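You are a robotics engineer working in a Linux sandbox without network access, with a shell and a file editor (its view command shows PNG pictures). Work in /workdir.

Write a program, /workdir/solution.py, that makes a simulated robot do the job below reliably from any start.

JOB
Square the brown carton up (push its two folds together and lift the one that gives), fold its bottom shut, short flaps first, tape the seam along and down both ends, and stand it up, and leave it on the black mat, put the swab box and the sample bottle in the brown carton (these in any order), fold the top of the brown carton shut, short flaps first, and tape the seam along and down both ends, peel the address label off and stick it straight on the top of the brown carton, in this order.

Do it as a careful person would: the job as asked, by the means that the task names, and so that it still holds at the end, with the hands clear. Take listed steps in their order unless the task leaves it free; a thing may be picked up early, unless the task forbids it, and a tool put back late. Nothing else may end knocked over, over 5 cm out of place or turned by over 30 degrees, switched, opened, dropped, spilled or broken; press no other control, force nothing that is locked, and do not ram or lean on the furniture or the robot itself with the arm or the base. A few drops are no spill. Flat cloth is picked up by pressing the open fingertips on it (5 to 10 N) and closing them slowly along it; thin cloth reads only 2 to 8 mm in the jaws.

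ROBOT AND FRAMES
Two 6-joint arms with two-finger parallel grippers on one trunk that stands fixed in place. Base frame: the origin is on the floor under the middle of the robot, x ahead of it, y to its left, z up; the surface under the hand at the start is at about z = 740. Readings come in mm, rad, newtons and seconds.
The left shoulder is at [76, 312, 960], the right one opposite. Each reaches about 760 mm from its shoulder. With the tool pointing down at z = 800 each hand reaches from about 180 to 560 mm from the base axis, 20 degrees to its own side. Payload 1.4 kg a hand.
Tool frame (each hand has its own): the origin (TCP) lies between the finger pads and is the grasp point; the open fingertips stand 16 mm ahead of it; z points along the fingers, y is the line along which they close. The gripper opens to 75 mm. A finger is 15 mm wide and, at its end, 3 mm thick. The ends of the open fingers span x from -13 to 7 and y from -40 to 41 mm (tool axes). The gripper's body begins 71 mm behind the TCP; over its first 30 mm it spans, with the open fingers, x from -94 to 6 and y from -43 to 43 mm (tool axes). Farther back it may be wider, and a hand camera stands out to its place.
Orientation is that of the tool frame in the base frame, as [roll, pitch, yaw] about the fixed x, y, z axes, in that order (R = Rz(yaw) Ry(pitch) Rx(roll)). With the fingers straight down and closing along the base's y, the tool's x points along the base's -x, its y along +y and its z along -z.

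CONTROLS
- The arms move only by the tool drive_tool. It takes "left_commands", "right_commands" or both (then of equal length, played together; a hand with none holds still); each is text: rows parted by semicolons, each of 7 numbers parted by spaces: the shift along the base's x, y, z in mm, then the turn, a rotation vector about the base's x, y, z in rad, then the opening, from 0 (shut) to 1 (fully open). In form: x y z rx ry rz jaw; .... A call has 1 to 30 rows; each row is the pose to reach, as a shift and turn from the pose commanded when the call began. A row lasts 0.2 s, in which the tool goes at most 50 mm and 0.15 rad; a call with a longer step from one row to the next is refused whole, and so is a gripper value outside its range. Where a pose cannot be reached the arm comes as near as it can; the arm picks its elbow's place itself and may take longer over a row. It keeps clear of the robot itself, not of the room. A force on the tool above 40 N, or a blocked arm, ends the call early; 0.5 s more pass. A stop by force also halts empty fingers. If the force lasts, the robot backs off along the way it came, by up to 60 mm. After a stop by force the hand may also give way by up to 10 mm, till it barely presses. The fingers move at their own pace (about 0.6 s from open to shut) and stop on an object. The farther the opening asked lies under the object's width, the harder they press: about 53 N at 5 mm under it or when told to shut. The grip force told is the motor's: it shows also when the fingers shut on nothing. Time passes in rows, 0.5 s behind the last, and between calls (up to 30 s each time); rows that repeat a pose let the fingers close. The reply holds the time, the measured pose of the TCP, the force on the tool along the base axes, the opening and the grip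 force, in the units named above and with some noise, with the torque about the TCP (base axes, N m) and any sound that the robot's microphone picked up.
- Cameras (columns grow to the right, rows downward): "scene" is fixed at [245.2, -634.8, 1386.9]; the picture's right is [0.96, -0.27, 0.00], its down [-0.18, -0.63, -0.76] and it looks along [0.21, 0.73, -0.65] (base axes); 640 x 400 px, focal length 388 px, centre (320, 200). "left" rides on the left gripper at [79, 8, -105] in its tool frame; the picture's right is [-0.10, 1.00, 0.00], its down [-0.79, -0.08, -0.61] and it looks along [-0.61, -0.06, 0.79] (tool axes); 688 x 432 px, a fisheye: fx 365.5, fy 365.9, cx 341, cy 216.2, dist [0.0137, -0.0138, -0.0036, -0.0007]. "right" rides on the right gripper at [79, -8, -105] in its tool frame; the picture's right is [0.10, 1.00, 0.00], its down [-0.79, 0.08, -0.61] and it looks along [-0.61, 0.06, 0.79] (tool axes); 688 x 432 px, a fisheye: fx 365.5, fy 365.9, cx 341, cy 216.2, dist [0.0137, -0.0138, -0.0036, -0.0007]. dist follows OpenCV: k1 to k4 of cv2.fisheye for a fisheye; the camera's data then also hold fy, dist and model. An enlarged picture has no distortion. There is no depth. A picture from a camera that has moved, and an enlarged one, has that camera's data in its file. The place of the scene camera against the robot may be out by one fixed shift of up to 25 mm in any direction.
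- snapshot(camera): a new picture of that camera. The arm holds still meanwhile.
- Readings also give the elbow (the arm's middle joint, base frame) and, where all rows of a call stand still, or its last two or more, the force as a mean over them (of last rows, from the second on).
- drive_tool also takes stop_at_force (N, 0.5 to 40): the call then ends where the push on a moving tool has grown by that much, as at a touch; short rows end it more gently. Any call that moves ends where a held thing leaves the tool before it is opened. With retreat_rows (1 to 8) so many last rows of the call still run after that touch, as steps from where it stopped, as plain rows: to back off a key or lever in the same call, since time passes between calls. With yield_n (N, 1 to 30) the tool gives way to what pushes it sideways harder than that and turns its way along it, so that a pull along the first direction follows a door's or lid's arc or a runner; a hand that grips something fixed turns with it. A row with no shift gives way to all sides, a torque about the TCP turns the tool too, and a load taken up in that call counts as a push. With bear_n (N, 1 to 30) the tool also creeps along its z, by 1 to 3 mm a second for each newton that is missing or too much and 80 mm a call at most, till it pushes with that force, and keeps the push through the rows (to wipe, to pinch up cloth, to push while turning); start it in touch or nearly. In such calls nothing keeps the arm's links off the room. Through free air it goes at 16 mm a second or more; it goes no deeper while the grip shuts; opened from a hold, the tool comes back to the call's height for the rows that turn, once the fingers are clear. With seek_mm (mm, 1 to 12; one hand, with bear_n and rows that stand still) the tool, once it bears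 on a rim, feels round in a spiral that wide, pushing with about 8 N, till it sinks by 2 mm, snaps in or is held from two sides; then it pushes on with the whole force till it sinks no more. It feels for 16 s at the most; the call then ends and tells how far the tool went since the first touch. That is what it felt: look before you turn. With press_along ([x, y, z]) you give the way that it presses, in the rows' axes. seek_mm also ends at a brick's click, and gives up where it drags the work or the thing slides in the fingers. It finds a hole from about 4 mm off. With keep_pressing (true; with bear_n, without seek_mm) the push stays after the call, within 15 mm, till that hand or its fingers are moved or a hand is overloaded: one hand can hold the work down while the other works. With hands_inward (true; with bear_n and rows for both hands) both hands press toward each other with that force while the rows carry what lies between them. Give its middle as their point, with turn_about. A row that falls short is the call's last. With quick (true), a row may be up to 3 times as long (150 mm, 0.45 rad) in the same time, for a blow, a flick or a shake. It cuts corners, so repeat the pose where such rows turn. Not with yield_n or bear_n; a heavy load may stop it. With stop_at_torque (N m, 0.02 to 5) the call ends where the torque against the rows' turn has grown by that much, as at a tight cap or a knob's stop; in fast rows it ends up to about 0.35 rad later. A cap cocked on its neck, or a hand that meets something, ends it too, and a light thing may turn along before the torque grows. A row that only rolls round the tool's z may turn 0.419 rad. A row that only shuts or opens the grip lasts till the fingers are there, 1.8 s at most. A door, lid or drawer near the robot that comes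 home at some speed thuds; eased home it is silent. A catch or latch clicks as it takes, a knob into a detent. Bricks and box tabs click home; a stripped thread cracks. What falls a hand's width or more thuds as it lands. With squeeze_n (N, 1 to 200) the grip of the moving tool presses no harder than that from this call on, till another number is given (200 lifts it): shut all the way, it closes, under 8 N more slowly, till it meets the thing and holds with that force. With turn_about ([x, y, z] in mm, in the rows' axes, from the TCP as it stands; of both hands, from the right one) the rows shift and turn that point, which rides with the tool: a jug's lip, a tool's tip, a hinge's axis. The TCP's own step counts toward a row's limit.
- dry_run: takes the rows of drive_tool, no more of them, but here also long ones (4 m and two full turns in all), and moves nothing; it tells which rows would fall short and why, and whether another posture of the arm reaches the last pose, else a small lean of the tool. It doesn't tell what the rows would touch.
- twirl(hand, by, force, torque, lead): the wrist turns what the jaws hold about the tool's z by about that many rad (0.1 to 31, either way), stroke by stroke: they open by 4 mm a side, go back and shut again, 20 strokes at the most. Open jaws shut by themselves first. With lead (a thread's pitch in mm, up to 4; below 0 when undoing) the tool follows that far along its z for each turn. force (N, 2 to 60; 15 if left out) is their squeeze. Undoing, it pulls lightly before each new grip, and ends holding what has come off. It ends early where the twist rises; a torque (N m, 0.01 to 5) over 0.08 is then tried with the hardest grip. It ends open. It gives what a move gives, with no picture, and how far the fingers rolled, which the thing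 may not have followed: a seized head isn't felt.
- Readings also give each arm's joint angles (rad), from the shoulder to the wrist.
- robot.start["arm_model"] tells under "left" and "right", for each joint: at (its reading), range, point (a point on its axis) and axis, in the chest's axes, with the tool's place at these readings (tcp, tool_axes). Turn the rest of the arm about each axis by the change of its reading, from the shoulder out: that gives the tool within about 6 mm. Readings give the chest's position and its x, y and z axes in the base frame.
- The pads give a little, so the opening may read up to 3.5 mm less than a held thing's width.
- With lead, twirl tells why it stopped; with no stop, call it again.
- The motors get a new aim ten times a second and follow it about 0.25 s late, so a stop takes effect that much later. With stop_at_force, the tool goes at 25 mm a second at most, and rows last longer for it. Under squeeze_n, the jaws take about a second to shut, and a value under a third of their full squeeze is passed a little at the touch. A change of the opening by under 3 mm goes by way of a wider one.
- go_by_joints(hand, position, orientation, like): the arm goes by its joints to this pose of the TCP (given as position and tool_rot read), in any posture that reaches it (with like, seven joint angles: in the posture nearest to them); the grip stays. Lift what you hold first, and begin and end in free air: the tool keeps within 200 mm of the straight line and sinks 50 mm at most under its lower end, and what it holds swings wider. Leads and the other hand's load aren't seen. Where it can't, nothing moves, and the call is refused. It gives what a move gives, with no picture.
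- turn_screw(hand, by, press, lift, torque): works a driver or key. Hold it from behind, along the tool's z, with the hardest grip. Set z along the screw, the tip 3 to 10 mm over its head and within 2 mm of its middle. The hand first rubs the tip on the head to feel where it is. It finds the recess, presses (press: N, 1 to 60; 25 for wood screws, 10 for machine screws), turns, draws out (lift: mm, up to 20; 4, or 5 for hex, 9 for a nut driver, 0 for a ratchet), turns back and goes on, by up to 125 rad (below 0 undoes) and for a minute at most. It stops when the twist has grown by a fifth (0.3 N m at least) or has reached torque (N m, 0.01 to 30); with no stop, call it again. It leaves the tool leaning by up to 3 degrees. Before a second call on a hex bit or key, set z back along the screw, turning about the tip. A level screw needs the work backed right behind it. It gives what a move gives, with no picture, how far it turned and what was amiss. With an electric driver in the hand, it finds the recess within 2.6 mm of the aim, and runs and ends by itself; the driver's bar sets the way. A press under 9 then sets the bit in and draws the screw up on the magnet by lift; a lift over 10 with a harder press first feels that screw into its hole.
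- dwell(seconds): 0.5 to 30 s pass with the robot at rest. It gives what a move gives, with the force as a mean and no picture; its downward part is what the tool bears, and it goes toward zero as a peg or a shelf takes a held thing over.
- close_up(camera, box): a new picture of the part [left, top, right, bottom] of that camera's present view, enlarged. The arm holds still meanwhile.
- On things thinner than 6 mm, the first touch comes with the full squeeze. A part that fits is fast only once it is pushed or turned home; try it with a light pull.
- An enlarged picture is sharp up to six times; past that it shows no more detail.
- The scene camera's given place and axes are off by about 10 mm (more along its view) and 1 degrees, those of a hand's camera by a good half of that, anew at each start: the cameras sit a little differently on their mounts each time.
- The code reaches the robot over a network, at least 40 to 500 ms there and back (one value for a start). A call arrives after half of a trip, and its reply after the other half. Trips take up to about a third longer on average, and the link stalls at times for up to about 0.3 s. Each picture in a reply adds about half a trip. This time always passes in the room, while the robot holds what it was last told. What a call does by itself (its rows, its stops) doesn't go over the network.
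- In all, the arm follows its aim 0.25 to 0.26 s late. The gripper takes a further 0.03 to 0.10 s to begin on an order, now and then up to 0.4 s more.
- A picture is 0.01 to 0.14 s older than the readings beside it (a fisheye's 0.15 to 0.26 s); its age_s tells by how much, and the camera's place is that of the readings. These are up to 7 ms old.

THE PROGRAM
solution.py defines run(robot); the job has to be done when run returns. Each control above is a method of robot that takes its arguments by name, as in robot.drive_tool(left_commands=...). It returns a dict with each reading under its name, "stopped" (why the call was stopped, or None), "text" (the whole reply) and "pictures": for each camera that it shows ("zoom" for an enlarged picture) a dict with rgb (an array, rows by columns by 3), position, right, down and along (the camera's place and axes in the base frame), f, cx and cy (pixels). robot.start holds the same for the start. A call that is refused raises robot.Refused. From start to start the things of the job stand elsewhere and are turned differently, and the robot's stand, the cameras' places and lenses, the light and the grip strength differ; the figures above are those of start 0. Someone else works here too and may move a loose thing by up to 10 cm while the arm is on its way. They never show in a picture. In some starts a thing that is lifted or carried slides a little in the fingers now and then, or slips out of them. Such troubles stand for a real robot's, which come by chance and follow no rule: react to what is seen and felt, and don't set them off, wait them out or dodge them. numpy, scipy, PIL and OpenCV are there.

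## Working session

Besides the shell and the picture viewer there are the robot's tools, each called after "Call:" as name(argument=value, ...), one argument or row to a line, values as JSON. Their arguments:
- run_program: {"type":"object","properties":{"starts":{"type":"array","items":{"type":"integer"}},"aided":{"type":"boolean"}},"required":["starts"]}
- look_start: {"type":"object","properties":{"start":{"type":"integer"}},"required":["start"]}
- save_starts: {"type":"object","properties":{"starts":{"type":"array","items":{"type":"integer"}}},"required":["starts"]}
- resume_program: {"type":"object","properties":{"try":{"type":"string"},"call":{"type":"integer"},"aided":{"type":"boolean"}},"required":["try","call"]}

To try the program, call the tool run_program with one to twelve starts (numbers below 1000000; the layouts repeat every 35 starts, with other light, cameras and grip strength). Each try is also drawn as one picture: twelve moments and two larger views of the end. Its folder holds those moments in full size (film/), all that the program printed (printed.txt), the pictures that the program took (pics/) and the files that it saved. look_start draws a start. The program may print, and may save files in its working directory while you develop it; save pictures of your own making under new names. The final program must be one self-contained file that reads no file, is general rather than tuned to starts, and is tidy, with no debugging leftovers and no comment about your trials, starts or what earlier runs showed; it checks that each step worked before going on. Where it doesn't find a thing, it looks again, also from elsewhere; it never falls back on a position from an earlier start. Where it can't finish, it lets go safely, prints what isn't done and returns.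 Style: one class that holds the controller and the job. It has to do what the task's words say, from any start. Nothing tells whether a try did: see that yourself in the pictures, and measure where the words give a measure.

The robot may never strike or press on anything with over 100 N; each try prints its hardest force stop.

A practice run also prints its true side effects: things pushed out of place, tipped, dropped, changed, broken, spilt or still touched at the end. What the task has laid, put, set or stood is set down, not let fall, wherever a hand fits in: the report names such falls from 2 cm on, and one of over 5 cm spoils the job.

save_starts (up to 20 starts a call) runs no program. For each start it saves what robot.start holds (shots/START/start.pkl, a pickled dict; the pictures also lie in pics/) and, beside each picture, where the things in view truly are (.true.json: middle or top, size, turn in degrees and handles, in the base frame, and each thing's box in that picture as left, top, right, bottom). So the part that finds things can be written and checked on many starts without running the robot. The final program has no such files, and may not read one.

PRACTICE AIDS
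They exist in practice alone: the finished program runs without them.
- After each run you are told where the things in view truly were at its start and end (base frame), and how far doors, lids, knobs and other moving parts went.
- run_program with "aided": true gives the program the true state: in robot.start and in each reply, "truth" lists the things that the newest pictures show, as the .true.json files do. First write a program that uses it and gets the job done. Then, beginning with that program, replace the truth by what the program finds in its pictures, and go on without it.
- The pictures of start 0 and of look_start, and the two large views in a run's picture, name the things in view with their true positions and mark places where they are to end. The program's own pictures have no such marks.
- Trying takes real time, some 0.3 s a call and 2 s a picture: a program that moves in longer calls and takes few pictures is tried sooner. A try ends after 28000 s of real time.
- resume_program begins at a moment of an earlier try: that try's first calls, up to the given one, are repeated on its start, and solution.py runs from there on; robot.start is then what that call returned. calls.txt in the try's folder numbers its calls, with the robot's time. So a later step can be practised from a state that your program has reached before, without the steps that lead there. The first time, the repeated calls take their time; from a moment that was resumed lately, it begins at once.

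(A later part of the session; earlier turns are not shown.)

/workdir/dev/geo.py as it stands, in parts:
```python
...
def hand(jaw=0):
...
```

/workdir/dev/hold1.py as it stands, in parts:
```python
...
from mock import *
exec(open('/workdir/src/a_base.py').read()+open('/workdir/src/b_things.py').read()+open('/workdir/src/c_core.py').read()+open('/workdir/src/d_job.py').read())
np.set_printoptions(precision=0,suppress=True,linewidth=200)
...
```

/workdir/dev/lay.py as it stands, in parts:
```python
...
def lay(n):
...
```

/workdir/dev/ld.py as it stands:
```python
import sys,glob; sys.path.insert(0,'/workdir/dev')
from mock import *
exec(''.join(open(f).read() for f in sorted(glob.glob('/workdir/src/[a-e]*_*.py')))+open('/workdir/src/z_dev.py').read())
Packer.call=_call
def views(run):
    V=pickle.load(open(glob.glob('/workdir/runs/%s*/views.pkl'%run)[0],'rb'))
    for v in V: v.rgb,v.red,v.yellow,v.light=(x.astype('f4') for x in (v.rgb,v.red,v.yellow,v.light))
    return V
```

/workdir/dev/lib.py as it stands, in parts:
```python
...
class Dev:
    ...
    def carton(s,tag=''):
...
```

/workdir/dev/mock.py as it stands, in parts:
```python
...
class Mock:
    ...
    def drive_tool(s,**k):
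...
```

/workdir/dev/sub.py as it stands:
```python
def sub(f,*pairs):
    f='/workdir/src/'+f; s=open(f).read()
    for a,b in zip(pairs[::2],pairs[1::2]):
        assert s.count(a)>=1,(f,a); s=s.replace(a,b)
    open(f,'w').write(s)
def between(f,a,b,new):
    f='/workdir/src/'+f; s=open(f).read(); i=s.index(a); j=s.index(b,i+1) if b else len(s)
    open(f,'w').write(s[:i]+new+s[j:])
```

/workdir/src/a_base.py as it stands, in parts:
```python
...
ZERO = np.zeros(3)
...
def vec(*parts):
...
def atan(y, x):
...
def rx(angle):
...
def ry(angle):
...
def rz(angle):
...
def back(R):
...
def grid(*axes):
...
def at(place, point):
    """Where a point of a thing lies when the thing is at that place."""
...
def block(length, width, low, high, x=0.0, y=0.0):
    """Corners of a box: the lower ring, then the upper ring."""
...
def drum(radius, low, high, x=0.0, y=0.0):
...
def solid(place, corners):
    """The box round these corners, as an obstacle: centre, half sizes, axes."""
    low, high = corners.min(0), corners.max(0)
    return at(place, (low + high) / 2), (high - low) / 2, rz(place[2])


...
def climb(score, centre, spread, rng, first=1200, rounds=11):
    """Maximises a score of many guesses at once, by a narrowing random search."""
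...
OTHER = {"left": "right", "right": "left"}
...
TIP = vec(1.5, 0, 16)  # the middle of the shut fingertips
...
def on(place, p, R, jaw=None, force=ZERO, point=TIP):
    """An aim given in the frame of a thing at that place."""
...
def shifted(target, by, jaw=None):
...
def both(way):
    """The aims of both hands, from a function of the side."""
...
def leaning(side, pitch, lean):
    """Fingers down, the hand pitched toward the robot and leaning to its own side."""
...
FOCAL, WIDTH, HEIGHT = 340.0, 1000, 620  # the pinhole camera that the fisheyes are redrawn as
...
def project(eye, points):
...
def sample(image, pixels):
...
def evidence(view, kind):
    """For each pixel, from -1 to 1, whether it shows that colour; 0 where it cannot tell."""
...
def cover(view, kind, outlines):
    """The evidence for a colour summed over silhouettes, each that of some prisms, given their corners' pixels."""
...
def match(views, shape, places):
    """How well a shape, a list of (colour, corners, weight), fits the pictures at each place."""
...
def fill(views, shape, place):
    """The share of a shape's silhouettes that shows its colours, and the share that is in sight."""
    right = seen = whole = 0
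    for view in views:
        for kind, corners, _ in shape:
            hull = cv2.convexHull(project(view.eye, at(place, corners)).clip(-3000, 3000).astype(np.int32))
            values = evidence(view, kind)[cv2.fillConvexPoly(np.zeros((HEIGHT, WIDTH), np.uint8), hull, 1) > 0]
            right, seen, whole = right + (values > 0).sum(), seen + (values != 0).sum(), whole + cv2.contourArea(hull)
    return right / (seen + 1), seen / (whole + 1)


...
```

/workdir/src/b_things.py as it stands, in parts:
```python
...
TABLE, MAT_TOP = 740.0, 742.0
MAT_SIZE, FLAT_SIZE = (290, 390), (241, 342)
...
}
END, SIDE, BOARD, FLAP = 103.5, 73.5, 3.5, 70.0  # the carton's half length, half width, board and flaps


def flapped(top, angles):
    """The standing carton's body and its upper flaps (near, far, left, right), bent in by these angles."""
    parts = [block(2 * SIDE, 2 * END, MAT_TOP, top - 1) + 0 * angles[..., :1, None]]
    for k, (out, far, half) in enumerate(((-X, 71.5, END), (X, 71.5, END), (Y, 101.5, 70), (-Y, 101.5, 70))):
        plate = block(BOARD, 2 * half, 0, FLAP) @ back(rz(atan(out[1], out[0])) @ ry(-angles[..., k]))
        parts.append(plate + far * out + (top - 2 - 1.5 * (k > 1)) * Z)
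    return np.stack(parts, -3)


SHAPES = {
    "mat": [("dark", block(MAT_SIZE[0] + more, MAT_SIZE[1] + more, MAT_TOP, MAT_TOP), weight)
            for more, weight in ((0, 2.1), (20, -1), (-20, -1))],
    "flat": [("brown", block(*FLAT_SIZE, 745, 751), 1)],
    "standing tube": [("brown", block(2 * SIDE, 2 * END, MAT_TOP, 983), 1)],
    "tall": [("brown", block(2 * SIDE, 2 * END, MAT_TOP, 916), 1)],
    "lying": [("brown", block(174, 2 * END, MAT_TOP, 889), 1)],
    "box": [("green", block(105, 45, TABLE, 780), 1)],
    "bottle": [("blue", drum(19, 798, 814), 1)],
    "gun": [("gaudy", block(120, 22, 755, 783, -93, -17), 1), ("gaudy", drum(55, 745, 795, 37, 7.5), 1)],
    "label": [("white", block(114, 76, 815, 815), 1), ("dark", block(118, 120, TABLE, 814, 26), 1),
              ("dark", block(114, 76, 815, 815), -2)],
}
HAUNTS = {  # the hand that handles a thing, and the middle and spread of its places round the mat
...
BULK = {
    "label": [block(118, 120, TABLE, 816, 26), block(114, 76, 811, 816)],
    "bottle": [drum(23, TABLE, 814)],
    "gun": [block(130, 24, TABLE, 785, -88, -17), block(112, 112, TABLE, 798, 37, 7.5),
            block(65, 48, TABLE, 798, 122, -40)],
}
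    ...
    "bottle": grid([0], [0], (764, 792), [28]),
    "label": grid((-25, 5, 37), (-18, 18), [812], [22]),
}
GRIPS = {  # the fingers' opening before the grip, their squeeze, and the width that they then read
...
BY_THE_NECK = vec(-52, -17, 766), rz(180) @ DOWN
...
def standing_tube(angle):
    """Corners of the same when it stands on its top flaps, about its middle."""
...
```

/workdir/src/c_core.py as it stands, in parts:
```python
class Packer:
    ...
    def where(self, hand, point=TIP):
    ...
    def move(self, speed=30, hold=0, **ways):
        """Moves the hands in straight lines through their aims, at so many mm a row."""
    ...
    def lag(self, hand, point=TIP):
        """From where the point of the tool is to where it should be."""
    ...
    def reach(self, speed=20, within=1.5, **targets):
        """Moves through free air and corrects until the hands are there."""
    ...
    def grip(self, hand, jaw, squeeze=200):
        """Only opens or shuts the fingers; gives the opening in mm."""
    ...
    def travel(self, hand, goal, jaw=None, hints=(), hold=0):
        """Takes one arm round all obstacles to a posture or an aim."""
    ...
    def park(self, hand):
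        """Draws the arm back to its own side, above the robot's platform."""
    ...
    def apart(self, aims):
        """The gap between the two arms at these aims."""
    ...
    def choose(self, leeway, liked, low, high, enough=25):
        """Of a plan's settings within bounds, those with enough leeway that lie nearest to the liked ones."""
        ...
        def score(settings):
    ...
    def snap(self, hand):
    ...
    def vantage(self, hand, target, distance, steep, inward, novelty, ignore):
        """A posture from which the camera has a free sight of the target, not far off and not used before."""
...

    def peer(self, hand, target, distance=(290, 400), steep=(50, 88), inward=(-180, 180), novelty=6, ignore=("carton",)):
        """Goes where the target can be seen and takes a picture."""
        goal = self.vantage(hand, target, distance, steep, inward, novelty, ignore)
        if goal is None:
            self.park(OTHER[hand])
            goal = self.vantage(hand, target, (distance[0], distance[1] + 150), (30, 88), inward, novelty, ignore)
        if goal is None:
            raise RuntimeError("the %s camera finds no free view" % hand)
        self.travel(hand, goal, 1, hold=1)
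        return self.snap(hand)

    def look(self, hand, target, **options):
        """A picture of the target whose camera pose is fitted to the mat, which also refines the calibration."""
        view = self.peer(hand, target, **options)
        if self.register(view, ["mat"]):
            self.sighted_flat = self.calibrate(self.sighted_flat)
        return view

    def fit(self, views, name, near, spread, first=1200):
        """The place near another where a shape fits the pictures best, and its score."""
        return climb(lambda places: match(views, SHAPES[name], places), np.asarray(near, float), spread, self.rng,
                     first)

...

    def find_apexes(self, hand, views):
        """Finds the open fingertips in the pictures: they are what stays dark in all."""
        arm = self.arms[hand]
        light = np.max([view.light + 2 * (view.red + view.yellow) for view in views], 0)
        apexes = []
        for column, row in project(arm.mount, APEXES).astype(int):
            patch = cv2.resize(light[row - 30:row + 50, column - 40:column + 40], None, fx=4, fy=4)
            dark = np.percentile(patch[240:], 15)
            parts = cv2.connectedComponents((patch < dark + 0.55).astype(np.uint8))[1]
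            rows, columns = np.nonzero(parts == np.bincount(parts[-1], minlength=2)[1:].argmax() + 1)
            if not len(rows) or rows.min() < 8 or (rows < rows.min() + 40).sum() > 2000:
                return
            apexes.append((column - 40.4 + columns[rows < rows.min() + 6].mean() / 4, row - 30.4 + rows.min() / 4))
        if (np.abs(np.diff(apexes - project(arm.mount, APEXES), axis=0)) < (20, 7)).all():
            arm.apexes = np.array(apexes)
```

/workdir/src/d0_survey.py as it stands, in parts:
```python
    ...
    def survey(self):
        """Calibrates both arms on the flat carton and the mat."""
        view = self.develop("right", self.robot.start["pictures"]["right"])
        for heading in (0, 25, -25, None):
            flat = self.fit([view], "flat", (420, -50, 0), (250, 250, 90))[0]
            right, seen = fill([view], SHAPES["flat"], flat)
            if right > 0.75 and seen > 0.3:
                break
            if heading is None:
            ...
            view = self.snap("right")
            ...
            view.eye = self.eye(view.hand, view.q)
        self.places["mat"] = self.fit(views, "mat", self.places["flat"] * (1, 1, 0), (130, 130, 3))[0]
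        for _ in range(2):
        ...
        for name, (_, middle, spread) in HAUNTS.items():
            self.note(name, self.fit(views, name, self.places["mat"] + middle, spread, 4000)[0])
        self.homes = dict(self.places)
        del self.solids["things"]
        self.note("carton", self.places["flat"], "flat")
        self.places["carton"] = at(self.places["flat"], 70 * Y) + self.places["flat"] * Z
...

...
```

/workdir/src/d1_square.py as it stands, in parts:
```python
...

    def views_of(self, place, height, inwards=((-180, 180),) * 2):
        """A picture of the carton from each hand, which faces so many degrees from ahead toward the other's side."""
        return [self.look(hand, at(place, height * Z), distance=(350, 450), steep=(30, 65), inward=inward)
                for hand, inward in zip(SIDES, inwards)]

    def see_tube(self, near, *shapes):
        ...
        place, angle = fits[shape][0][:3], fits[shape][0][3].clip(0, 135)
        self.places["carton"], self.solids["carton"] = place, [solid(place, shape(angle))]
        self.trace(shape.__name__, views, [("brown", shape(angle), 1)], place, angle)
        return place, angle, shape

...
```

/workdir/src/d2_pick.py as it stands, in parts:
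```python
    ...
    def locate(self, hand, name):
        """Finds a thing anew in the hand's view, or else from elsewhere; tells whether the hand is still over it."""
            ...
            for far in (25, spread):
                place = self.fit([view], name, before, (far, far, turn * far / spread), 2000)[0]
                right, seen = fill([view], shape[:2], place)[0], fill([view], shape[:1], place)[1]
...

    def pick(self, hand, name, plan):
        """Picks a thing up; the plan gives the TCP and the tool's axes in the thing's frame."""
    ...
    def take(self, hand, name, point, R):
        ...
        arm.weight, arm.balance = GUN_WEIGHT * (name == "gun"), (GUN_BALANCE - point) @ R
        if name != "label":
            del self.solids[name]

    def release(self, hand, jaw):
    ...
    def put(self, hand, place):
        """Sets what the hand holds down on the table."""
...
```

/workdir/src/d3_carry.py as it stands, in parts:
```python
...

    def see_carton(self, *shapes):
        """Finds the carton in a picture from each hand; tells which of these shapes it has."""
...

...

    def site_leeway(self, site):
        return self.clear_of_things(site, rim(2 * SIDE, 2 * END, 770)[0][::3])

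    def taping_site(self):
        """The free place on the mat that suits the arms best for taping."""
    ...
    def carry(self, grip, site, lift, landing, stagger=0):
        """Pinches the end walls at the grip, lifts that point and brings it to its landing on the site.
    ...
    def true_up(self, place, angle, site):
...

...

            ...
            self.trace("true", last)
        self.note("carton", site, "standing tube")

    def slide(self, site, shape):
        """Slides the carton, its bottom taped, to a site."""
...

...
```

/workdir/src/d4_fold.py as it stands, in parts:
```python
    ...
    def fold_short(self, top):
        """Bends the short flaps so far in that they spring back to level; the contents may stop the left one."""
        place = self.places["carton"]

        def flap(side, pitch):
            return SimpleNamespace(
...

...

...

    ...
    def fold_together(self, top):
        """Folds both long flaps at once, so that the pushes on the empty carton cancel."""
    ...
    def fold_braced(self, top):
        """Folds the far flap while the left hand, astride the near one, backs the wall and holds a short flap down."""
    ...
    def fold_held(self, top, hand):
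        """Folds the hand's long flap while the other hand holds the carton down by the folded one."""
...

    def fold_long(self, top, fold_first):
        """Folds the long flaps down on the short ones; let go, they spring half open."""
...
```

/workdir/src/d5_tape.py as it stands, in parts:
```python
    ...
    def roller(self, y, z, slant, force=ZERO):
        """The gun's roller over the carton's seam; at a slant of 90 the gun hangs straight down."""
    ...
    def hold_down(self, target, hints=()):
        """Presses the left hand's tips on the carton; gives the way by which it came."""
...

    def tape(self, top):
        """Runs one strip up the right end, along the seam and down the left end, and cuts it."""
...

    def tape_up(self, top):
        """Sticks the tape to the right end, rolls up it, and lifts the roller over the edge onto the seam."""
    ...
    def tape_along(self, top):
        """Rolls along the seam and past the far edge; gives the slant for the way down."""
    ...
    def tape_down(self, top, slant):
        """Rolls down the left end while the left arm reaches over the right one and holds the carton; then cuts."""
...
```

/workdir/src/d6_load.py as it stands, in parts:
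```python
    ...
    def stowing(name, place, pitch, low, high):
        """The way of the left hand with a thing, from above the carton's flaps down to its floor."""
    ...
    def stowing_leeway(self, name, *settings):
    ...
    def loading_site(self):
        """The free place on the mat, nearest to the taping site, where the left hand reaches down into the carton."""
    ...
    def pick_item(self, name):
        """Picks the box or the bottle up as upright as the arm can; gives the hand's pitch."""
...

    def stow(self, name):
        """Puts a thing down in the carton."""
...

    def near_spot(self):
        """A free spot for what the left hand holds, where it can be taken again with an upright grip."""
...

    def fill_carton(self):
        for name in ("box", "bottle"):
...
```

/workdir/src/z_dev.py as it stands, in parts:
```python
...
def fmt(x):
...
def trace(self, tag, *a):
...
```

```bash
cd /workdir && cp -r src /tmp/src_ctx10_start && python3 - <<'E'
import sys; sys.path.insert(0,'dev')
from sub import *
# ---- shapes
between('b_things.py','def flapped(','SHAPES = {','''def flapped(top, angles):
    """The standing carton's body and its upper flaps (near, far, left, right), bent in by these angles."""
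    parts = [block(2 * SIDE, 2 * END, MAT_TOP, top - 1)]
    for angle, out, far, half in zip(angles, (-X, X, Y, -Y), (71.5, 71.5, 101.5, 101.5), (END, END, 70, 70)):
        plate = block(BOARD, 2 * half, 0, FLAP) @ back(rz(atan(out[1], out[0])) @ ry(-angle))
        parts.append(plate + far * out + (top - 2) * Z)
    return np.array(parts)


''')
sub('b_things.py','''    "flat": [("brown", block(*FLAT_SIZE, 745, 751), 1)],
    "standing tube": [("brown", block(2 * SIDE, 2 * END, MAT_TOP, 983), 1)],
    "tall": [("brown", block(2 * SIDE, 2 * END, MAT_TOP, 916), 1)],
    "lying": [("brown", block(174, 2 * END, MAT_TOP, 889), 1)],
''','''    "flat": [("brown", block(*FLAT_SIZE, 745, 751), 1)],
''','''END, SIDE, BOARD, FLAP = 103.5, 73.5, 3.5, 70.0  # the carton's half length, half width, board and flaps
''','''END, SIDE, BOARD, FLAP = 103.5, 73.5, 3.5, 70.0  # the carton's half length, half width, board and flaps
BOTTOM, TOP = 916.0, 848.0  # the height of its shut flaps when it stands upside down, and upright
TALL, SHUT = (block(2 * SIDE, 2 * END, MAT_TOP, top) for top in (BOTTOM, TOP))
LYING = block(174, 2 * END, MAT_TOP, 889)
LABEL_SIZE, LABEL_GRIP = (114, 76), 17
''','''    "label": [("white", block(114, 76, 815, 815), 1), ("dark", block(118, 120, TABLE, 814, 26), 1),
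              ("dark", block(114, 76, 815, 815), -2)],
''','''    "label": [("white", block(*LABEL_SIZE, 815, 815), 1), ("dark", block(118, 120, TABLE, 814, 26), 1),
              ("dark", block(*LABEL_SIZE, 815, 815), -2)],
''','''block(114, 76, 811, 816)''','block(*LABEL_SIZE, 811, 816)',
'''    "label": grid((-25, 5, 37), (-18, 18), [812], [22]),
''','')
sub('a_base.py','''    low, high = corners.min(0), corners.max(0)''','''    low, high = corners.reshape(-1, 3).min(0), corners.reshape(-1, 3).max(0)''',
'''            hull = cv2.convexHull(project(view.eye, at(place, corners)).clip(-3000, 3000).astype(np.int32))
''','''            pixels = project(view.eye, at(place, corners.reshape(-1, 3)))
            hull = cv2.convexHull(pixels.clip(-3000, 3000).astype(np.int32))
''')
between('c_core.py','    def peer(','    def look(','''    def peer(self, hand, target, distance=(290, 400), steep=(50, 88), inward=(-180, 180), novelty=6,
             ignore=("carton",)):
        """Goes where the target can be seen and takes a picture; inward is the heading toward the other arm's side."""
        for ease in (0, 0, 0.3, 1, 2):
            goal = self.vantage(hand, target, distance + vec(0, 80 * ease), (steep + ease * vec(-10, 12)).clip(30, 88),
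                                inward + ease * vec(-40, 40), novelty, ignore)
            if goal is not None:
                self.travel(hand, goal, 1, hold=1)
                return self.snap(hand)
            self.park(OTHER[hand])
        raise RuntimeError("the %s camera finds no free view" % hand)

''')
between('c_core.py','    def fit(self','    def find_apexes','''    def fit(self, views, shape, near, spread, first=1200):
        """The place near another where a shape fits the pictures best, and its score."""
        return climb(lambda places: match(views, shape, places), np.asarray(near, float), spread, self.rng, first)

    def note(self, name, place, corners=None):
        """Remembers where a thing is, also as an obstacle."""
        self.places[name] = place
        self.solids[name] = [solid(place, part) for part in (BULK[name] if corners is None else [corners])]

''')
sub('b_things.py','''    "bottle": [drum(23, TABLE, 814)],
''','''    "box": [SHAPES["box"][0][1]],
    "bottle": [drum(23, TABLE, 814)],
''')
sub('d0_survey.py','self.fit([view], "flat",','self.fit([view], SHAPES["flat"],','self.fit(views, "mat",','self.fit(views, SHAPES["mat"],','self.fit(views, name,','self.fit(views, SHAPES[name],',
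'self.note("carton", self.places["flat"], "flat")','self.note("carton", self.places["flat"], SHAPES["flat"][0][1])')
sub('d1_square.py','''        self.places["carton"], self.solids["carton"] = place, [solid(place, shape(angle))]
''','''        self.note("carton", place, shape(angle))
''','''    def views_of(self, place, height, inwards=((-180, 180),) * 2):
        """A picture of the carton from each hand, which faces so many degrees from ahead toward the other's side."""
''','''    def views_of(self, place, height, inwards=((-180, 180),) * 2):
        """A picture of the carton from each hand."""
''','steep=(30, 65), inward=inward','steep=(30, 62), inward=inward')
sub('d2_pick.py','self.fit([view], name,','self.fit([view], shape,','''        if name != "label":
            del self.solids[name]''','''        del self.solids[name]''')
between('d3_carry.py','    def see_carton(','    def site_leeway','''    def see_carton(self, *shapes, inwards=((50, 110),) * 2):
        """Finds the carton in a picture from each hand; tells which of these shapes it has."""
        near = self.places["carton"]
        self.views = self.views_of(near, shapes[0][..., 2].max() - 70, inwards)
        fits = [self.fit(self.views, [("brown", shape, 1)], near, (120, 120, 35)) for shape in shapes]
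        best = int(np.argmax([score for _, score in fits]))
        self.note("carton", fits[best][0], shapes[best])
        self.trace("see", self.views, [("brown", part, 1) for part in shapes[best].reshape(-1, 8, 3)], fits[best][0], best,
                   [fit[1] / 100 for fit in fits], fill(self.views, [("brown", shapes[best], 1)], fits[best][0]))
        if fill(self.views, [("brown", shapes[best], 1)], fits[best][0])[0] < 0.6:
            raise RuntimeError("the carton is not where it was left")
        return best

    def see_flaps(self, top):
        """Finds the standing carton; tells which of its upper flaps (near, far, short ones) have been folded."""
        states = ((0, 0, 0), (0, 0, 90), (52, 0, 90), (0, 52, 90), (52, 52, 90))
        best = self.see_carton(*(flapped(top, (*state, state[2])) for state in states), inwards=((98, 135), (20, 80)))
        return [angle > 0 for angle in states[best]]

''')
sub('d3_carry.py','self.note("carton", site, "standing tube")','self.note("carton", site, standing_tube(90))')
between('d3_carry.py','    def slide(',None,'''    def slide(self, site, shape, near=(14, 14, 5)):
        """Slides the standing carton until it is so near to a site."""
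        for _ in range(4):
            if (np.abs(self.places["carton"] - site) < near).all():
                return
            self.carry(815 * Z, site, 815, 815 * Z)
            self.see_carton(shape)
        raise RuntimeError("the carton does not come to its place")

    def turn_over(self):
        """Turns the carton over toward the far side, in two quarters, and stands it where it is to be filled."""
        site = self.loading_site()
        for _ in range(8):
            if self.see_carton(TALL, LYING):
                self.carry(vec(-5, 0, 785), site, 851, vec(-30.5, 0, 834))
            elif self.tape_lengths(BOTTOM)[0] > 100:
                self.carry(vec(-48, 0, 843), (self.places["carton"] + site) / 2 + 10 * X, 906, vec(-14, 0, 863.5))
            else:
                return self.slide(site, TALL, (25, 25, 10))
        raise RuntimeError("the carton does not turn over")

''')
between('d4_fold.py','    def fold_long(',None,'''    def fold_long(self, top):
        """Folds the long flaps down on the short ones; let go, they spring half open."""
        for _ in range(5):
            near, far, _ = self.see_flaps(top)
            if near and far:
                return self.slide(self.taping_site(), flapped(top, (52, 52, 90, 90)), (35, 35, 10))
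            if near or far:
                self.fold_held(top, "right" if near else "left")
            elif top == BOTTOM:
                self.fold_together(top)
            else:
                self.fold_braced(top)
        raise RuntimeError("the long flaps do not go down")

''')
sub('d4_fold.py','''the contents may stop the left one."""
        place = self.places["carton"]
''','''the contents may stop the left one."""
        self.see_flaps(top)
        place = self.places["carton"]
''')
between('d5_tape.py','    def tape(self','    def tape_up','''    def tape_lengths(self, top):
        """How much tape the latest pictures show on both sides of the seam: along it, down the left and right ends."""
        across, along, down = (-8, 8), np.arange(1 - END, END, 2), np.arange(top - 1, top - 90, -2)
        lines = ((self.views, grid(across, along, [top])), (self.views[:1], grid(across, [END], down)),
                 (self.views[1:], grid(across, [-END], down)))
        lengths = []
        for views, points in lines:
            spots = at(self.places["carton"], points).reshape(2, -1, 3)
            seen = sum(sample(evidence(view, "gaudy"), project(view.eye, spots).clip(-1, WIDTH)) for view in views)
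            lengths.append(2 * int((seen.min(0) > 0).sum()))
        self.trace("plan", "tape", lengths)
        return lengths

    def tape(self, top):
        """Runs one strip up the right end, along the seam and down the left end, and cuts it."""
        self.pick("right", "gun", lambda: BY_THE_NECK)
        self.travel("right", self.roller(-END - 45, top - 50, 62))
        hold = on(self.places["carton"], top * Z, rz(-90) @ leaning(1, 45, 0), 0.9)
        self.hold_down(hold)
        self.tape_up(top)
        self.move(12, left=[hold, shifted(hold, 30 * Z)])
        self.travel("left", vec(25, -15, 105, 78, 0, 0), 0)
        slant = self.tape_along(top)
        self.tape_down(top, slant)
        self.put("right", self.stage)
        self.see_carton(block(2 * SIDE, 2 * END, MAT_TOP, top))
        if (np.array(self.tape_lengths(top)) < (150, 36, 36)).any():
            raise RuntimeError("the tape does not cover the seam and both ends")

''')
between('d6_load.py','    def stow(self','    def near_spot','''    def inside(self, name):
        """Looks down into the carton; tells whether the thing's colour shows there."""
        place = self.places["carton"]
        view = self.look("left", at(place, 790 * Z), distance=(300, 400), steep=(76, 88))
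        opening = project(view.eye, at(place, block(140, 200, BOTTOM, BOTTOM)[:4])).astype(np.int32)
        within = cv2.fillConvexPoly(np.zeros((HEIGHT, WIDTH), np.uint8), opening, 1) > 0
        count = (evidence(view, SHAPES[name][0][0])[within] > 0).sum()
        self.trace("inside", [view], [("brown", TALL, 1)], place, count)
        return count > 150

    def stow(self, name):
        """Puts a thing down in the carton."""
        if name not in self.solids and self.inside(name):
            return
        for _ in range(3):
            pitch = self.pick_item(name)
            if pitch < 13:
                break
            self.put("left", self.near_spot())
        else:
            raise RuntimeError("the %s does not come within reach" % name)
        place = self.places["carton"]
        tilts, leeway = self.choose(lambda *tilts: self.stowing_leeway(name, place, pitch, *tilts),
                                    (10, 20), (8, 10), (22, 40))
        self.trace("plan", tilts, leeway)
        way = self.stowing(name, place, pitch, *tilts)
        self.travel("left", way[0])
        for target in way[:3]:
            self.reach(15, 3, left=target)
            self.trace("stow")
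        self.move(6, 2, left=way[3])
        self.trace("down", self.lag("left"))
        self.release("left", 0.72 if name == "box" else 0.66)
        self.move(15, 1, left=way[2::-1])
        self.trace("out")
        if not self.inside(name):
            raise RuntimeError("the %s is not in the carton" % name)

''')
between('d6_load.py','    def fill_carton',None,'')
sub('d2_pick.py','        del self.solids[name]','        self.solids.pop(name, None)')
open('src/d7_label.py','w').write('''    # ------------------------------------------------------------------------- labelling

    def peel(self):
        """Takes the label by the end that stands off its feeder, and draws it off upward."""
        end = -LABEL_SIZE[0] / 2
        stages = ((-50, 80), (-20, 15), (-15, 0), (LABEL_GRIP, 0), (LABEL_GRIP + 65, 113), (LABEL_GRIP + 25, 150))

        def way(pitch, roll=-90):
            R = leaning(1, pitch, 0) @ rz(roll)
            return [on(self.places["label"], vec(end + x, 0, 815 + z), R, 0.4 * (z < 100)) for x, z in stages]

        self.park("right")
        for _ in range(4):
            (pitch,), leeway = self.choose(lambda pitch: self.leeway({"left": way(pitch)}, ["label"]),
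                                           [48], [38], [62], 10)
            self.trace("plan", pitch, leeway)
            self.travel("left", way(pitch)[0], hold=1)
            if self.locate("left", "label"):
                break
        else:
            raise RuntimeError("the label does not stay in its place")
        way = way(pitch)
        self.move(15, left=way[1])
        self.reach(10, left=way[2])
        self.reach(6, left=way[3])
        self.trace("at label", self.grip("left", 0))
        self.move(7, left=way[4:])
        self.arms["left"].cargo = grid((-20, 20), [0], (35, 65, 95), [24])
        self.trace("peeled")

    def see_label(self):
        """How the label hangs in the left hand, as the right camera sees it: its offset, its free length, its turn."""
        arm, pose = self.arms["left"], self.pose("left")
        cargo, arm.cargo = arm.cargo, arm.cargo[:0]
        view = self.look("right", self.where("left", 125 * Z), distance=(250, 350), steep=(35, 70), inward=(55, 110))
        arm.cargo = cargo

        def corners(x):
            across, free, turn, droop = np.moveaxis(x[..., None], -2, 0)
            sheet = vec(np.array([-1, 1, 1, -1] * 2) * LABEL_SIZE[1] / 2, 0, free * np.array([0, 0, 1, 1] * 2))
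            sheet = sheet @ back(rx(droop[..., 0]) @ ry(turn[..., 0])) + across[..., None] * X
            return pose.p + (TIP + sheet) @ pose.R.T

        found = climb(lambda x: cover(view, "white", project(view.eye, corners(x))[:, None]),
                      vec(0, LABEL_SIZE[0] - LABEL_GRIP, 0, 0), (20, 15, 20, 25), self.rng)[0]
        share = fill([view], [("white", corners(found), 1)], ZERO)[0]
        self.trace("held label", [view], [("white", corners(found), 1)], ZERO, found, share)
        if share < 0.6:
            arm.cargo = cargo[:0]
            raise RuntimeError("the label is not in the hand")
        return found[:3]

    def stick(self):
        """Lowers the label on the carton's top, free end first, and smooths it out from the middle."""
        place, R = self.places["carton"], rz(-90) @ leaning(1, 62, 0) @ rz(-90)
        hover = on(place, vec(0, 10, TOP + 100), R, 0)
        self.travel("left", hover)
        self.reach(left=hover)
        across, free, turn = self.see_label()

        def tips(z, out=0, jaw=0):
            y = np.sqrt(free ** 2 - min(z, 62) ** 2 * (out == 0)) - LABEL_SIZE[0] / 2 - 2 + out
            return on(place, vec(0, y, TOP + z), R @ ry(-turn), jaw, point=TIP + across * X)

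        def pad(side, y, z=0, force=0):
            return on(place, vec(0, y, TOP + z), leaning(side, 12, 40), 0, -force * Z)

        self.travel("right", pad(-1, -75, 70))
        self.reach(10, left=tips(78))
        self.trace("label over")
        self.move(5, 2, left=[tips(z) for z in (62, 48, 34, 20, 9)])
        self.trace("label down")
        self.reach(within=3, right=pad(-1, -28, 22))
        self.move(6, 3, right=[pad(-1, -28), pad(-1, -28, force=10)])
        self.grip("left", 0.12)
        self.arms["left"].cargo = np.zeros((0, 4))
        self.move(5, left=[tips(z, out, 0.12) for z, out in ((10, 14), (12, 29), (15, 49), (35, 74))])
        self.trace("label free")
        self.move(8, right=[pad(-1, -28, 12), pad(-1, 0, 12), pad(-1, 0), pad(-1, 0, force=10), pad(-1, 0, force=10),
                            pad(-1, 0, 15), pad(-1, -20, 15)])
        self.travel("left", pad(1, 45, 45))
        self.reach(within=3, **both(lambda side: pad(side, 20 * side, 15)))
        self.move(5, 1, **both(lambda side: [pad(side, y * side, z, force) for y, z, force in
                                             ((20, 0, 0), (20, 0, 8), (54, 0, 8), (54, 0, 0), (60, 45, 0))]))
        self.trace("label wiped")

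    def label(self):
        if not len(self.arms["left"].cargo):
            self.see_carton(SHUT)
            self.peel()
        self.stick()

    def inspect(self):
        """Checks that the label lies straight on the top, and the carton on the mat."""
        self.see_carton(SHUT)
        shape = [("white", block(*LABEL_SIZE[::-1], TOP, TOP), 1)]
        place = self.fit(self.views, shape, self.places["carton"], (50, 60, 40))[0]
        off = (place - self.places["carton"]) @ rz(self.places["carton"][2])
        self.trace("label", self.views, shape, place, off, fill(self.views, shape, place))
        if fill(self.views, shape, place)[0] < 0.6 or (np.abs(off) > (33, 44, 8)).any():
            raise RuntimeError("the label does not lie straight on the top")

''')
open('src/d9_work.py','w').write('''    # ------------------------------------------------------------------------- the job

    def bring_to_taping_site(self):
        self.see_carton(TALL)
        self.slide(self.taping_site(), TALL)

    def settle_on_mat(self):
        """Slides the carton in if a corner stands over the mat's edge."""
        place, mat = self.places["carton"], self.places["mat"]
        if (np.abs(at(place, SHUT) - mat * (1, 1, 0))[:, :2] > np.array(MAT_SIZE) / 2 - 1).any():
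            self.slide(mat + (place - mat).clip((-45, -65, 0), (45, 65, 0)), SHUT, (12, 12, 6))

    def steps(self):
        return [("survey the table", self.survey),
                ("bring the contents near", self.gather),
                ("square the carton up", self.square),
                ("lay the tape gun ready", self.stage_gun),
                ("stand the carton on end", self.stand),
                ("fold the short bottom flaps", lambda: self.fold_short(BOTTOM)),
                ("fold the long bottom flaps", lambda: self.fold_long(BOTTOM)),
                ("tape the bottom", lambda: self.tape(BOTTOM)),
                ("stand the carton up", self.turn_over),
                ("put the swab box in", lambda: self.stow("box")),
                ("put the sample bottle in", lambda: self.stow("bottle")),
                ("slide the carton back", self.bring_to_taping_site),
                ("fold the short top flaps", lambda: self.fold_short(TOP)),
                ("fold the long top flaps", lambda: self.fold_long(TOP)),
                ("tape the top", lambda: self.tape(TOP)),
                ("leave the carton on the mat", self.settle_on_mat),
                ("stick the label on", self.label),
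                ("put the tape gun back", self.return_gun),
                ("check the label", self.inspect)]
''')
E
cat > dev/q6.py <<'E'
from lay import *
for n in range(35):
    P=lay(n); P.solids.pop('box',0); P.solids.pop('bottle',0); site=P.taping_site(); P.note('carton',site,SHUT)
    end=-57; stages = ((-50, 80), (-20, 15), (-15, 0), (LABEL_GRIP, 0), (LABEL_GRIP + 65, 113), (LABEL_GRIP + 25, 150))
    o=[]
    if 'label' not in P.places: print(n,'nolabel'); continue
    for roll in (-90,90):
        def way(pitch):
            R = leaning(1, pitch, 0) @ rz(roll)
            return [on(P.places["label"], vec(end + x, 0, 815 + z), R, 0.4 * (z < 100)) for x, z in stages]
        o.append(P.choose(lambda pitch: P.leeway({"left": way(pitch)}, ["label"]),[48], [38], [62], 10))
    R = rz(-90) @ leaning(1, 62, 0) @ rz(-90)
    l=[P.leeway({'left':[on(site,vec(0,y,TOP+z),R,0)]},['carton']) for y,z in((10,100),(38,9),(112,35))]
    w=both(lambda side:on(site,vec(0,20*side,TOP),leaning(side,12,40),0))
    print(n,fmt(P.places['label']-P.places['mat']),fmt(o),fmt(site-P.places['mat']),fmt(l),fmt(P.leeway({h:[w[h]] for h in w},['carton'])),fmt(P.apart(w)))
E
cd dev; python3 q6.py
```

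```text
0 (156 280 4) (((50) 5) ((51) -4)) (25 -25 8) (50 50 50) 50 35
1 (171 278 -6) (((54) -7) ((55) -16)) (25 -25 8) (50 50 50) 50 35
2 (155 275 0.0) (((48) 8) ((48) -5)) (-25 -75 8) (50 50 50) 50 35
3 (155 275 0.0) (((48) 7) ((48) -4)) (66 -75 7) (50 50 50) 40 35
4 (175 250 21) (((62) -2.3) ((48) 18)) (25 -25 8) (50 50 50) 50 35
5 (146 280 -3.0) (((46) -2.0) ((46) -13)) (25 -25 8) (50 50 50) 50 35
6 (191 285 -2.0) (((49) -7) ((47) -18)) (66 -75 3) (50 50 48) 50 35
7 (179 248 17) (((48) 11) ((48) 14)) (66 -75 7) (50 50 50) 40 35
8 (155 275 0.0) (((48) 7) ((48) -4)) (25 -75 8) (50 50 50) 50 35
9 (155 275 0.0) (((48) 8) ((48) -4)) (25 -25 8) (50 50 50) 50 35
10 (168 289 0.0) (((48) -7) ((48) -18)) (-25 -75 8) (50 50 50) 50 35
11 (133 281 -7) (((49) -8) ((62) -11)) (-25 -25 8) (50 50 50) 50 35
12 (142 279 -11) (((46) -14) ((41) -19)) (-25 25 8) (50 50 50) 50 35
13 (162 274 -2.0) (((47) 5) ((47) -6)) (25 -25 8) (50 50 50) 50 35
14 (165 279 0.0) (((48) 4) ((48) -8)) (66 -25 7) (50 50 50) 40 35
15 (150 279 -1.0) (((47) 2.0) ((47) -10)) (-25 -75 8) (50 50 50) 50 35
16 (170 263 -11) (((48) -3) ((47) -13)) (-60 75 8) (50 50 43) 50 35
17 (134 278 -20) (((47) -25) ((43) -26)) (25 -75 8) (50 50 50) 50 35
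18 (191 261 1.0) (((49) 7) ((49) 7)) (66 -25 3) (50 50 48) 50 35
19 (159 272 -7) (((48) -2.0) ((51) -11)) (-25 25 8) (50 50 50) 50 35
20 (184 263 -15) (((48) -15) ((55) -23)) (25 -25 8) (50 50 50) 50 35
21 (155 275 0.0) (((48) 7) ((48) -4)) (25 -85 8) (50 50 50) 50 35
22 (155 275 0.0) (((48) 7) ((48) -4)) (66 -75 7) (50 50 50) 40 35
23 (138 286 0.0) (((48) -4) ((62) -4)) (25 -25 8) (50 50 50) 50 35
24 (103 281 2.0) (((49) 2.5) ((48) 16)) (66 -85 7) (50 50 50) 42 35
25 (119 270 -12) (((47) -2.8) ((62) -6)) (-25 75 8) (50 50 16) 50 35
26 (134 283 -1.0) (((48) -1.6) ((62) -1.3)) (66 -25 3) (50 50 48) 50 35
27 (125 272 -11) (((41) -3) ((39) -12)) (25 -25 8) (50 50 50) 50 35
28 (155 275 0.0) (((48) 7) ((48) -4)) (25 -85 8) (50 50 50) 50 35
29 (169 273 2.0) (((48) 10) ((49) 0.3)) (66 -25 7) (50 50 50) 40 35
30 (130 275 -8) (((49) -4) ((42) -13)) (25 -25 8) (50 50 50) 50 35
31 (184 256 9) (((48) 10) ((48) 10)) (66 -85 3) (50 47 43) 50 35
32 (155 275 0.0) (((48) 8) ((48) -5)) (-25 -75 8) (50 50 50) 50 35
33 (155 275 0.0) (((48) 8) ((48) -4)) (-25 25 8) (50 50 50) 50 35
34 (150 278 3.0) (((50) 6) ((50) -3)) (-25 -85 8) (50 50 50) 50 35
```

```bash
cd /workdir && ls shots/17/pics; python3 -c "
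import cv2,glob,numpy as np
a=[cv2.imread(glob.glob('shots/%d/pics/*scene.png'%n)[0]) for n in (17,12)]
cv2.imwrite('view/a.png',np.hstack([cv2.resize(x[0:260,150:500],None,fx=2,fy=2) for x in a]))"; python3 - <<'E'
import json,glob
for f in glob.glob('/workdir/shots/17/pics/*.true.json'):
    j=json.load(open(f)); print(f[-20:],[t['name'] for t in (j if isinstance(j,list) else j['things']) if 'carton' not in t['name']])
E
```

```text
000_left.json
000_left.png
000_left.true.json
000_right.json
000_right.png
000_right.true.json
000_scene.json
000_scene.png
000_scene.true.json
/000_scene.true.json ['black mat', 'swab box', 'sample bottle', 'address label']
/000_right.true.json ['black mat', 'swab box', 'sample bottle', 'address label']
s/000_left.true.json ['black mat', 'swab box', 'sample bottle', 'address label']
```

View /workdir/view/a.png

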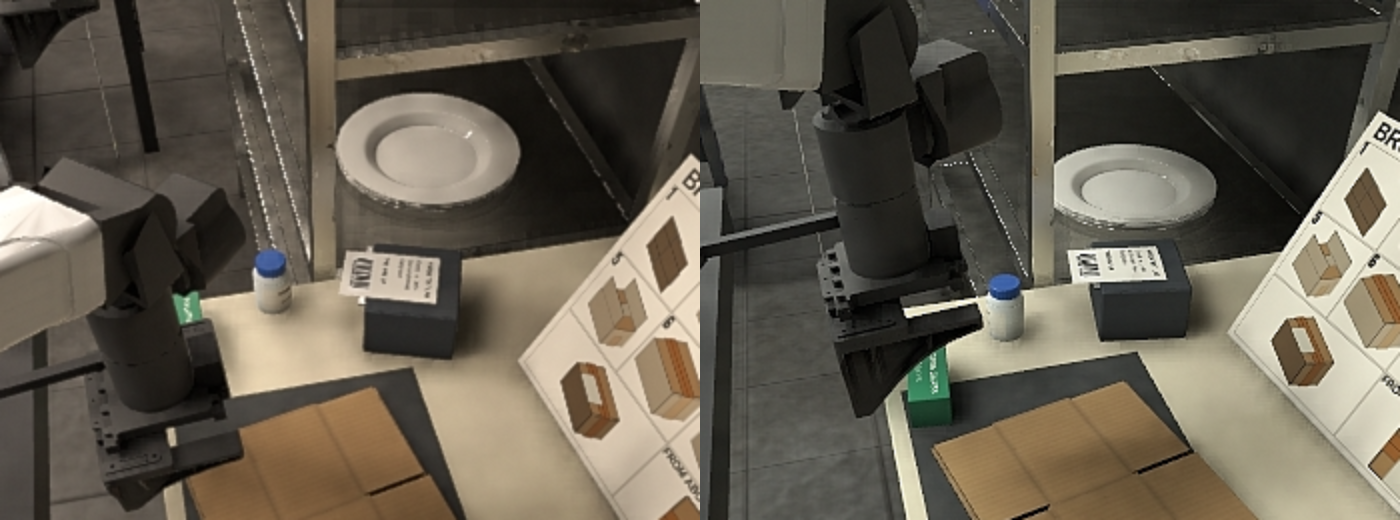

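```bash
cd /workdir && python3 - <<'E'
import sys; sys.path.insert(0,'dev')
from sub import *
between('d7_label.py','        def way(pitch, roll=-90):','        self.move(15, left=way[1])','''        def stops(pitch, heading, across):
            return [on(self.places["label"], vec(end + LABEL_GRIP, across, 815) + rz(heading) @ vec(x, 0, z),
                       rz(heading) @ leaning(1, pitch, 0) @ rz(-90), 0.4 * (z < 100)) for x, z in stages]

        self.park("right")
        for _ in range(4):
            settings, leeway = self.choose(lambda *settings: self.leeway({"left": stops(*settings)}, ["label"]),
                                           (48, 0, 0), (38, 0, -24), (62, 14, 0), 12)
            self.trace("plan", settings, leeway)
            way = stops(*settings)
            self.travel("left", way[0], hold=1)
            if self.locate("left", "label"):
                break
        else:
            raise RuntimeError("the label does not stay in its place")
        way = stops(*settings)
''')
sub('d7_label.py','stages = ((-50, 80), (-20, 15), (-15, 0), (LABEL_GRIP, 0), (LABEL_GRIP + 65, 113), (LABEL_GRIP + 25, 150))','stages = ((-70, 70), (-38, 15), (-32, 0), (0, 0), (60, 113), (20, 150))','(20, 15, 20, 25)','(40, 15, 25, 25)')
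E
cat > dev/q6.py <<'E'
from lay import *
for n in (1,4,6,10,11,12,17,20,25,27,3):
    P=lay(n); P.solids.pop('box',0); P.solids.pop('bottle',0); site=P.taping_site(); P.note('carton',site,SHUT)
    def stop(*a,**k): raise StopIteration
    P.park=lambda h:None; P.travel=stop; P.trace=lambda t,*a: print(n,fmt(a))
    try: P.peel()
    except StopIteration: pass
E
cd dev; python3 q6.py; cd ..; python3 - <<'E'
import pickle
d=pickle.load(open('/workdir/runs/075_start3/step10.pkl','rb')); print(d['n']); pickle.dump(d,open('/workdir/runs/075_start3/step14.pkl','wb'))
E
./res 075_start3 15
```

```text
1 ((47 5 -13) 12)
4 ((62 0.0 0.0) -3)
6 ((48 2.0 -16) 12)
10 ((48 0.0 -18) 12)
11 ((48 4 -17) 12)
12 ((45 5 -21) 12)
17 ((46 7 -23) 4)
20 ((49 8 -14) 12)
25 ((48 2.8 -12) 12)
27 ((49 4 -13) 12)
3 ((48 0.0 -5) 12)
384
075_start3 call 384
2039 solution.py
```

Call:
resume_program(
  try="075_start3",
  call=384,
  aided=true,
)

```text
start 3: the program ran to its end; ended at 849 s after 13 calls; force stops 1, the hardest at 48 N; side effects: lab label is still touched; picture: runs/076_start3/film.png
truly, at the start (base frame, mm): brown carton middle [380.0, 70.0, 744.0], turned -90.0 degrees; black mat top [385.0, 0.0, 742.0], turned -90.0 degrees; swab box middle [307.0, 259.0, 760.0], turned 50.0 degrees; brown carton inside top [335.0, 70.0, 815.0], turned -90.0 degrees; sample bottle middle [425.0, 329.0, 777.0], turned 29.0 degrees; address label middle [540.0, 275.0, 815.0], turned -90.0 degrees; brown carton back bottom flap middle [294.0, -70.0, 753.0], turned to 0.0 degrees (shut 90.0, open 0.0); brown carton front bottom flap middle [294.0, 70.0, 744.0], turned to 0.0 degrees (shut 90.0, open 0.0); brown carton right bottom flap middle [298.0, -100.0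, 746.0], turned to -0.0 degrees (shut 90.0, open 0.0); brown carton left bottom flap middle [298.0, 100.0, 750.0], turned to 0.0 degrees (shut 90.0, open 0.0); brown carton back wall middle [380.0, -70.0, 753.0], turned to 178.0 degrees (shut 90.0, open 0.0); brown carton right wall middle [380.0, -100.0, 746.0], turned to 2.0 degrees (shut 90.0, open 0.0); brown carton left wall middle [380.0, 100.0, 750.0], turned to 2.0 degrees (shut 90.0, open 0.0); brown carton back top flap middle [466.0, -70.0, 753.0], turned to 0.0 degrees (shut 90.0, open 0.0); brown carton left top flap middle [462.0, 100.0, 750.0], turned to 0.0 degrees (shut 90.0, open 0.0); brown carton right top flap middle [462.0, -100.0, 746.0], turned to -0.0 degrees (shut 90.0, open 0.0)
truly, at the end (base frame, mm): brown carton middle [504.0, -64.0, 794.0], turned -87.0 degrees; black mat top [385.0, 0.0, 742.0], turned -90.0 degrees; address label middle [553.0, 276.0, 827.0], turned -89.0 degrees; label feeder middle [566.0, 275.0, 777.0], turned -90.0 degrees; red tape gun middle [295.0, -230.0, 771.0], turned -71.0 degrees; brown carton left wall middle [426.0, 31.0, 794.0], turned to 87.2 degrees (shut 90.0, open 0.0); green tea towel middle [358.0, -476.0, 757.0]; brown carton right top flap middle [434.0, -137.0, 841.0], turned to 90.1 degrees (shut 90.0, open 0.0); brown carton right wall middle [438.0, -173.0, 794.0], turned to 87.2 degrees (shut 90.0, open 0.0); brown carton front top flap middle [468.0, -66.0, 845.0], turned to 90.2 degrees (shut 90.0, open 0.0); brown carton back top flap middle [396.0, -76.0, 845.0], turned to 90.4 degrees (shut 90.0, open 0.0); brown carton back wall middle [361.0, -78.0, 794.0], turned to 92.8 degrees (shut 90.0, open 0.0); dinner plate middle [660.0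, 593.0, 746.0], turned 2.0 degrees; dinner plate middle [660.0, 593.0, 740.0], turned 21.0 degrees; dinner plate middle [660.0, 593.0, 734.0], turned -23.0 degrees; carton leaflet middle [779.0, 0.0, 873.0], turned -90.0 degrees
truly, parts that move: brown carton back bottom flap turns from 90 (shut) to 0 (open) degrees: 0 at the start, 0 to 0 on the way, 0 at the end; brown carton front bottom flap turns from 90 (shut) to 0 (open) degrees: 0 at the start, 0 to 0 on the way, 0 at the end; brown carton right bottom flap turns from 90 (shut) to 0 (open) degrees: -0 at the start, -0 to -0 on the way, -0 at the end; brown carton left bottom flap turns from 90 (shut) to 0 (open) degrees: 0 at the start, 0 to 0 on the way, 0 at the end; brown carton back wall turns from 90 (shut) to 0 (open) degrees: 178 at the start, 92.8 to 178 on the way, 92.8 at the end; brown carton right wall turns from 90 (shut) to 0 (open) degrees: 2 at the start, 2 to 87.2 on the way, 87.2 at the end; brown carton left wall turns from 90 (shut) to 0 (open) degrees: 2 at the start, 2 to 87.3 on the way, 87.2 at the end; brown carton back top flap turns from 90 (shut) to 0 (open) degrees: 0 at the start, 0 to 90.4 on the way, 90.4 at the end
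```

```bash
cd /workdir && N=90 W=150 ./logs; ls runs/076*
```

```text
== 076_start3
DONE 15 leave the carton on the mat call 384 time 827.4
388 see (442 -73 2.7) 0 (497) (0.9 0.8) C=[512 -65 794] y-87 BT=90 FT=90 LT=90 LW=87 RT=90
389 plan (48 0.0 -5) 12
391 locate label (551 277 0.3) (0.7 4 0.1) 0.7 1.0 C=[512 -65 794] y-87 BT=90 FT=90 LT=90 LW=87 RT=90
391 locate label (551 277 0.3) (0.5 4 0.0) 0.7 1.0 C=[512 -65 794] y-87 BT=90 FT=90 LT=90 LW=87 RT=90
   [397] stopped in row 2 (left hand): the force on the tool passed its limit at 48 N (the readings are from after the stop); the commanded pose is no
  File "solution.py", line 1819, in peel
    self.trace("at label", self.grip("left", 0))
                           ~~~~~~~~~^^^^^^^^^^^
  File "solution.py", line 615, in grip
    self.drive({hand: [self.arms[hand].ordered]}, {hand: [jaw]}, 5 if jaw == 0 else 2, squeeze_n=squeeze)
    ~~~~~~~~~~^^^^^^^^^^^^^^^^^^^^^^^^^^^^^^^^^^^^^^^^^^^^^^^^^^^^^^^^^^^^^^^^^^^^^^^^^^^^^^^^^^^^^^^^^^^
  File "solution.py", line 557, in drive
    raise RuntimeError("a move was cut short: %s" % (reply["stopped"] or "out of reach"))
RuntimeError: a move was cut short: stopped in row 2 (left hand): the force on the tool passed its limit at 48 N (the readings are from after the stop
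calls 397 cpu 1 time 848.7
calls.txt
film
film.png
k30_see.pkl
k31_locate_label.pkl
k32_locate_label.pkl
log.txt
pics
printed.txt
solution.py
step15.pkl
v30_see.jpg
v31_locate_label.jpg
v32_locate_label.jpg
```

```bash
cd /workdir && tail -12 runs/076_start3/calls.txt | cut -c1-260; grep -a "397\]" runs/076_start3/log.txt | cut -c1-600; python3 -c "
import cv2,numpy as np
a=cv2.imread('runs/076_start3/v32_locate_label.jpg'); import glob
f=sorted(glob.glob('runs/076_start3/film/*')); print(f)
b=cv2.imread(f[-1]); print(a.shape,b.shape)
a=cv2.resize(a,None,fx=1.5,fy=1.5); b=cv2.resize(b,(int(b.shape[1]*a.shape[0]/b.shape[0]),a.shape[0]))
cv2.imwrite('view/a.png',np.hstack([a,b]))"
```

```text
386 828.7 s snapshot
387 831.2 s drive_tool
388 831.4 s snapshot
389 835.6 s drive_tool
390 839.3 s drive_tool
391 839.6 s snapshot
392 841.7 s drive_tool
393 843.0 s drive_tool
394 844.2 s drive_tool
395 846.4 s drive_tool
396 847.5 s drive_tool
397 848.7 s drive_tool
   [397] stopped in row 2 (left hand): the force on the tool passed its limit at 48 N (the readings are from after the stop); the commanded pose is now the measured one (3 24 138 -29 -3 -88) (-10 -22 118 74 -0.2 -0.0) (3 24 138 -32 -4 -88) (-10 -22 118 74 -0.2 -0.1)
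['runs/076_start3/film/00_503s.png', 'runs/076_start3/film/01_529s.png', 'runs/076_start3/film/02_558s.png', 'runs/076_start3/film/03_588s.png', 'runs/076_start3/film/04_626s.png', 'runs/076_start3/film/05_663s.png', 'runs/076_start3/film/06_663s.png', 'runs/076_start3/film/07_699s.png', 'runs/076_start3/film/08_737s.png', 'runs/076_start3/film/09_777s.png', 'runs/076_start3/film/10_818s.png', 'runs/076_start3/film/11_849s.png']
(250, 440, 3) (400, 640, 3)
```

View /workdir/view/a.png

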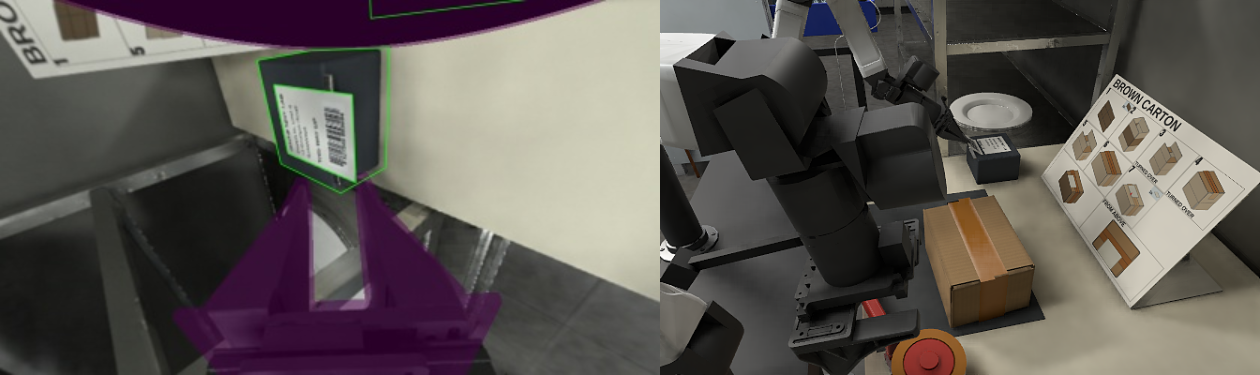

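```bash
cd /workdir && cat > solution.py <<'E'
import numpy as np, cv2
def run(robot):
    ims=[]
    def shot():
        r=robot.close_up(camera='scene',box=[300,115,390,175]); a=r['pictures']['zoom']['rgb']
        r2=robot.close_up(camera='left',box=[220,100,460,260]); b=r2['pictures']['zoom']['rgb']
        ims.append(np.hstack([cv2.resize(np.asarray(x),(600,400)) for x in (a,b)]))
        print(r['left_position'],r['left_ft_force'],r['left_width'],[ (t['name'],t['centre'],t['size']) for t in r['truth'] if 'label' in t['name']])
    shot()
    robot.drive_tool(left_commands='0 0 0 0 0 0 0.2;0 0 0 0 0 0 0.2')
    shot()
    cv2.imwrite('/workdir/view/a.png',np.vstack(ims)[...,::-1])
E
```

```text
(no output)
```

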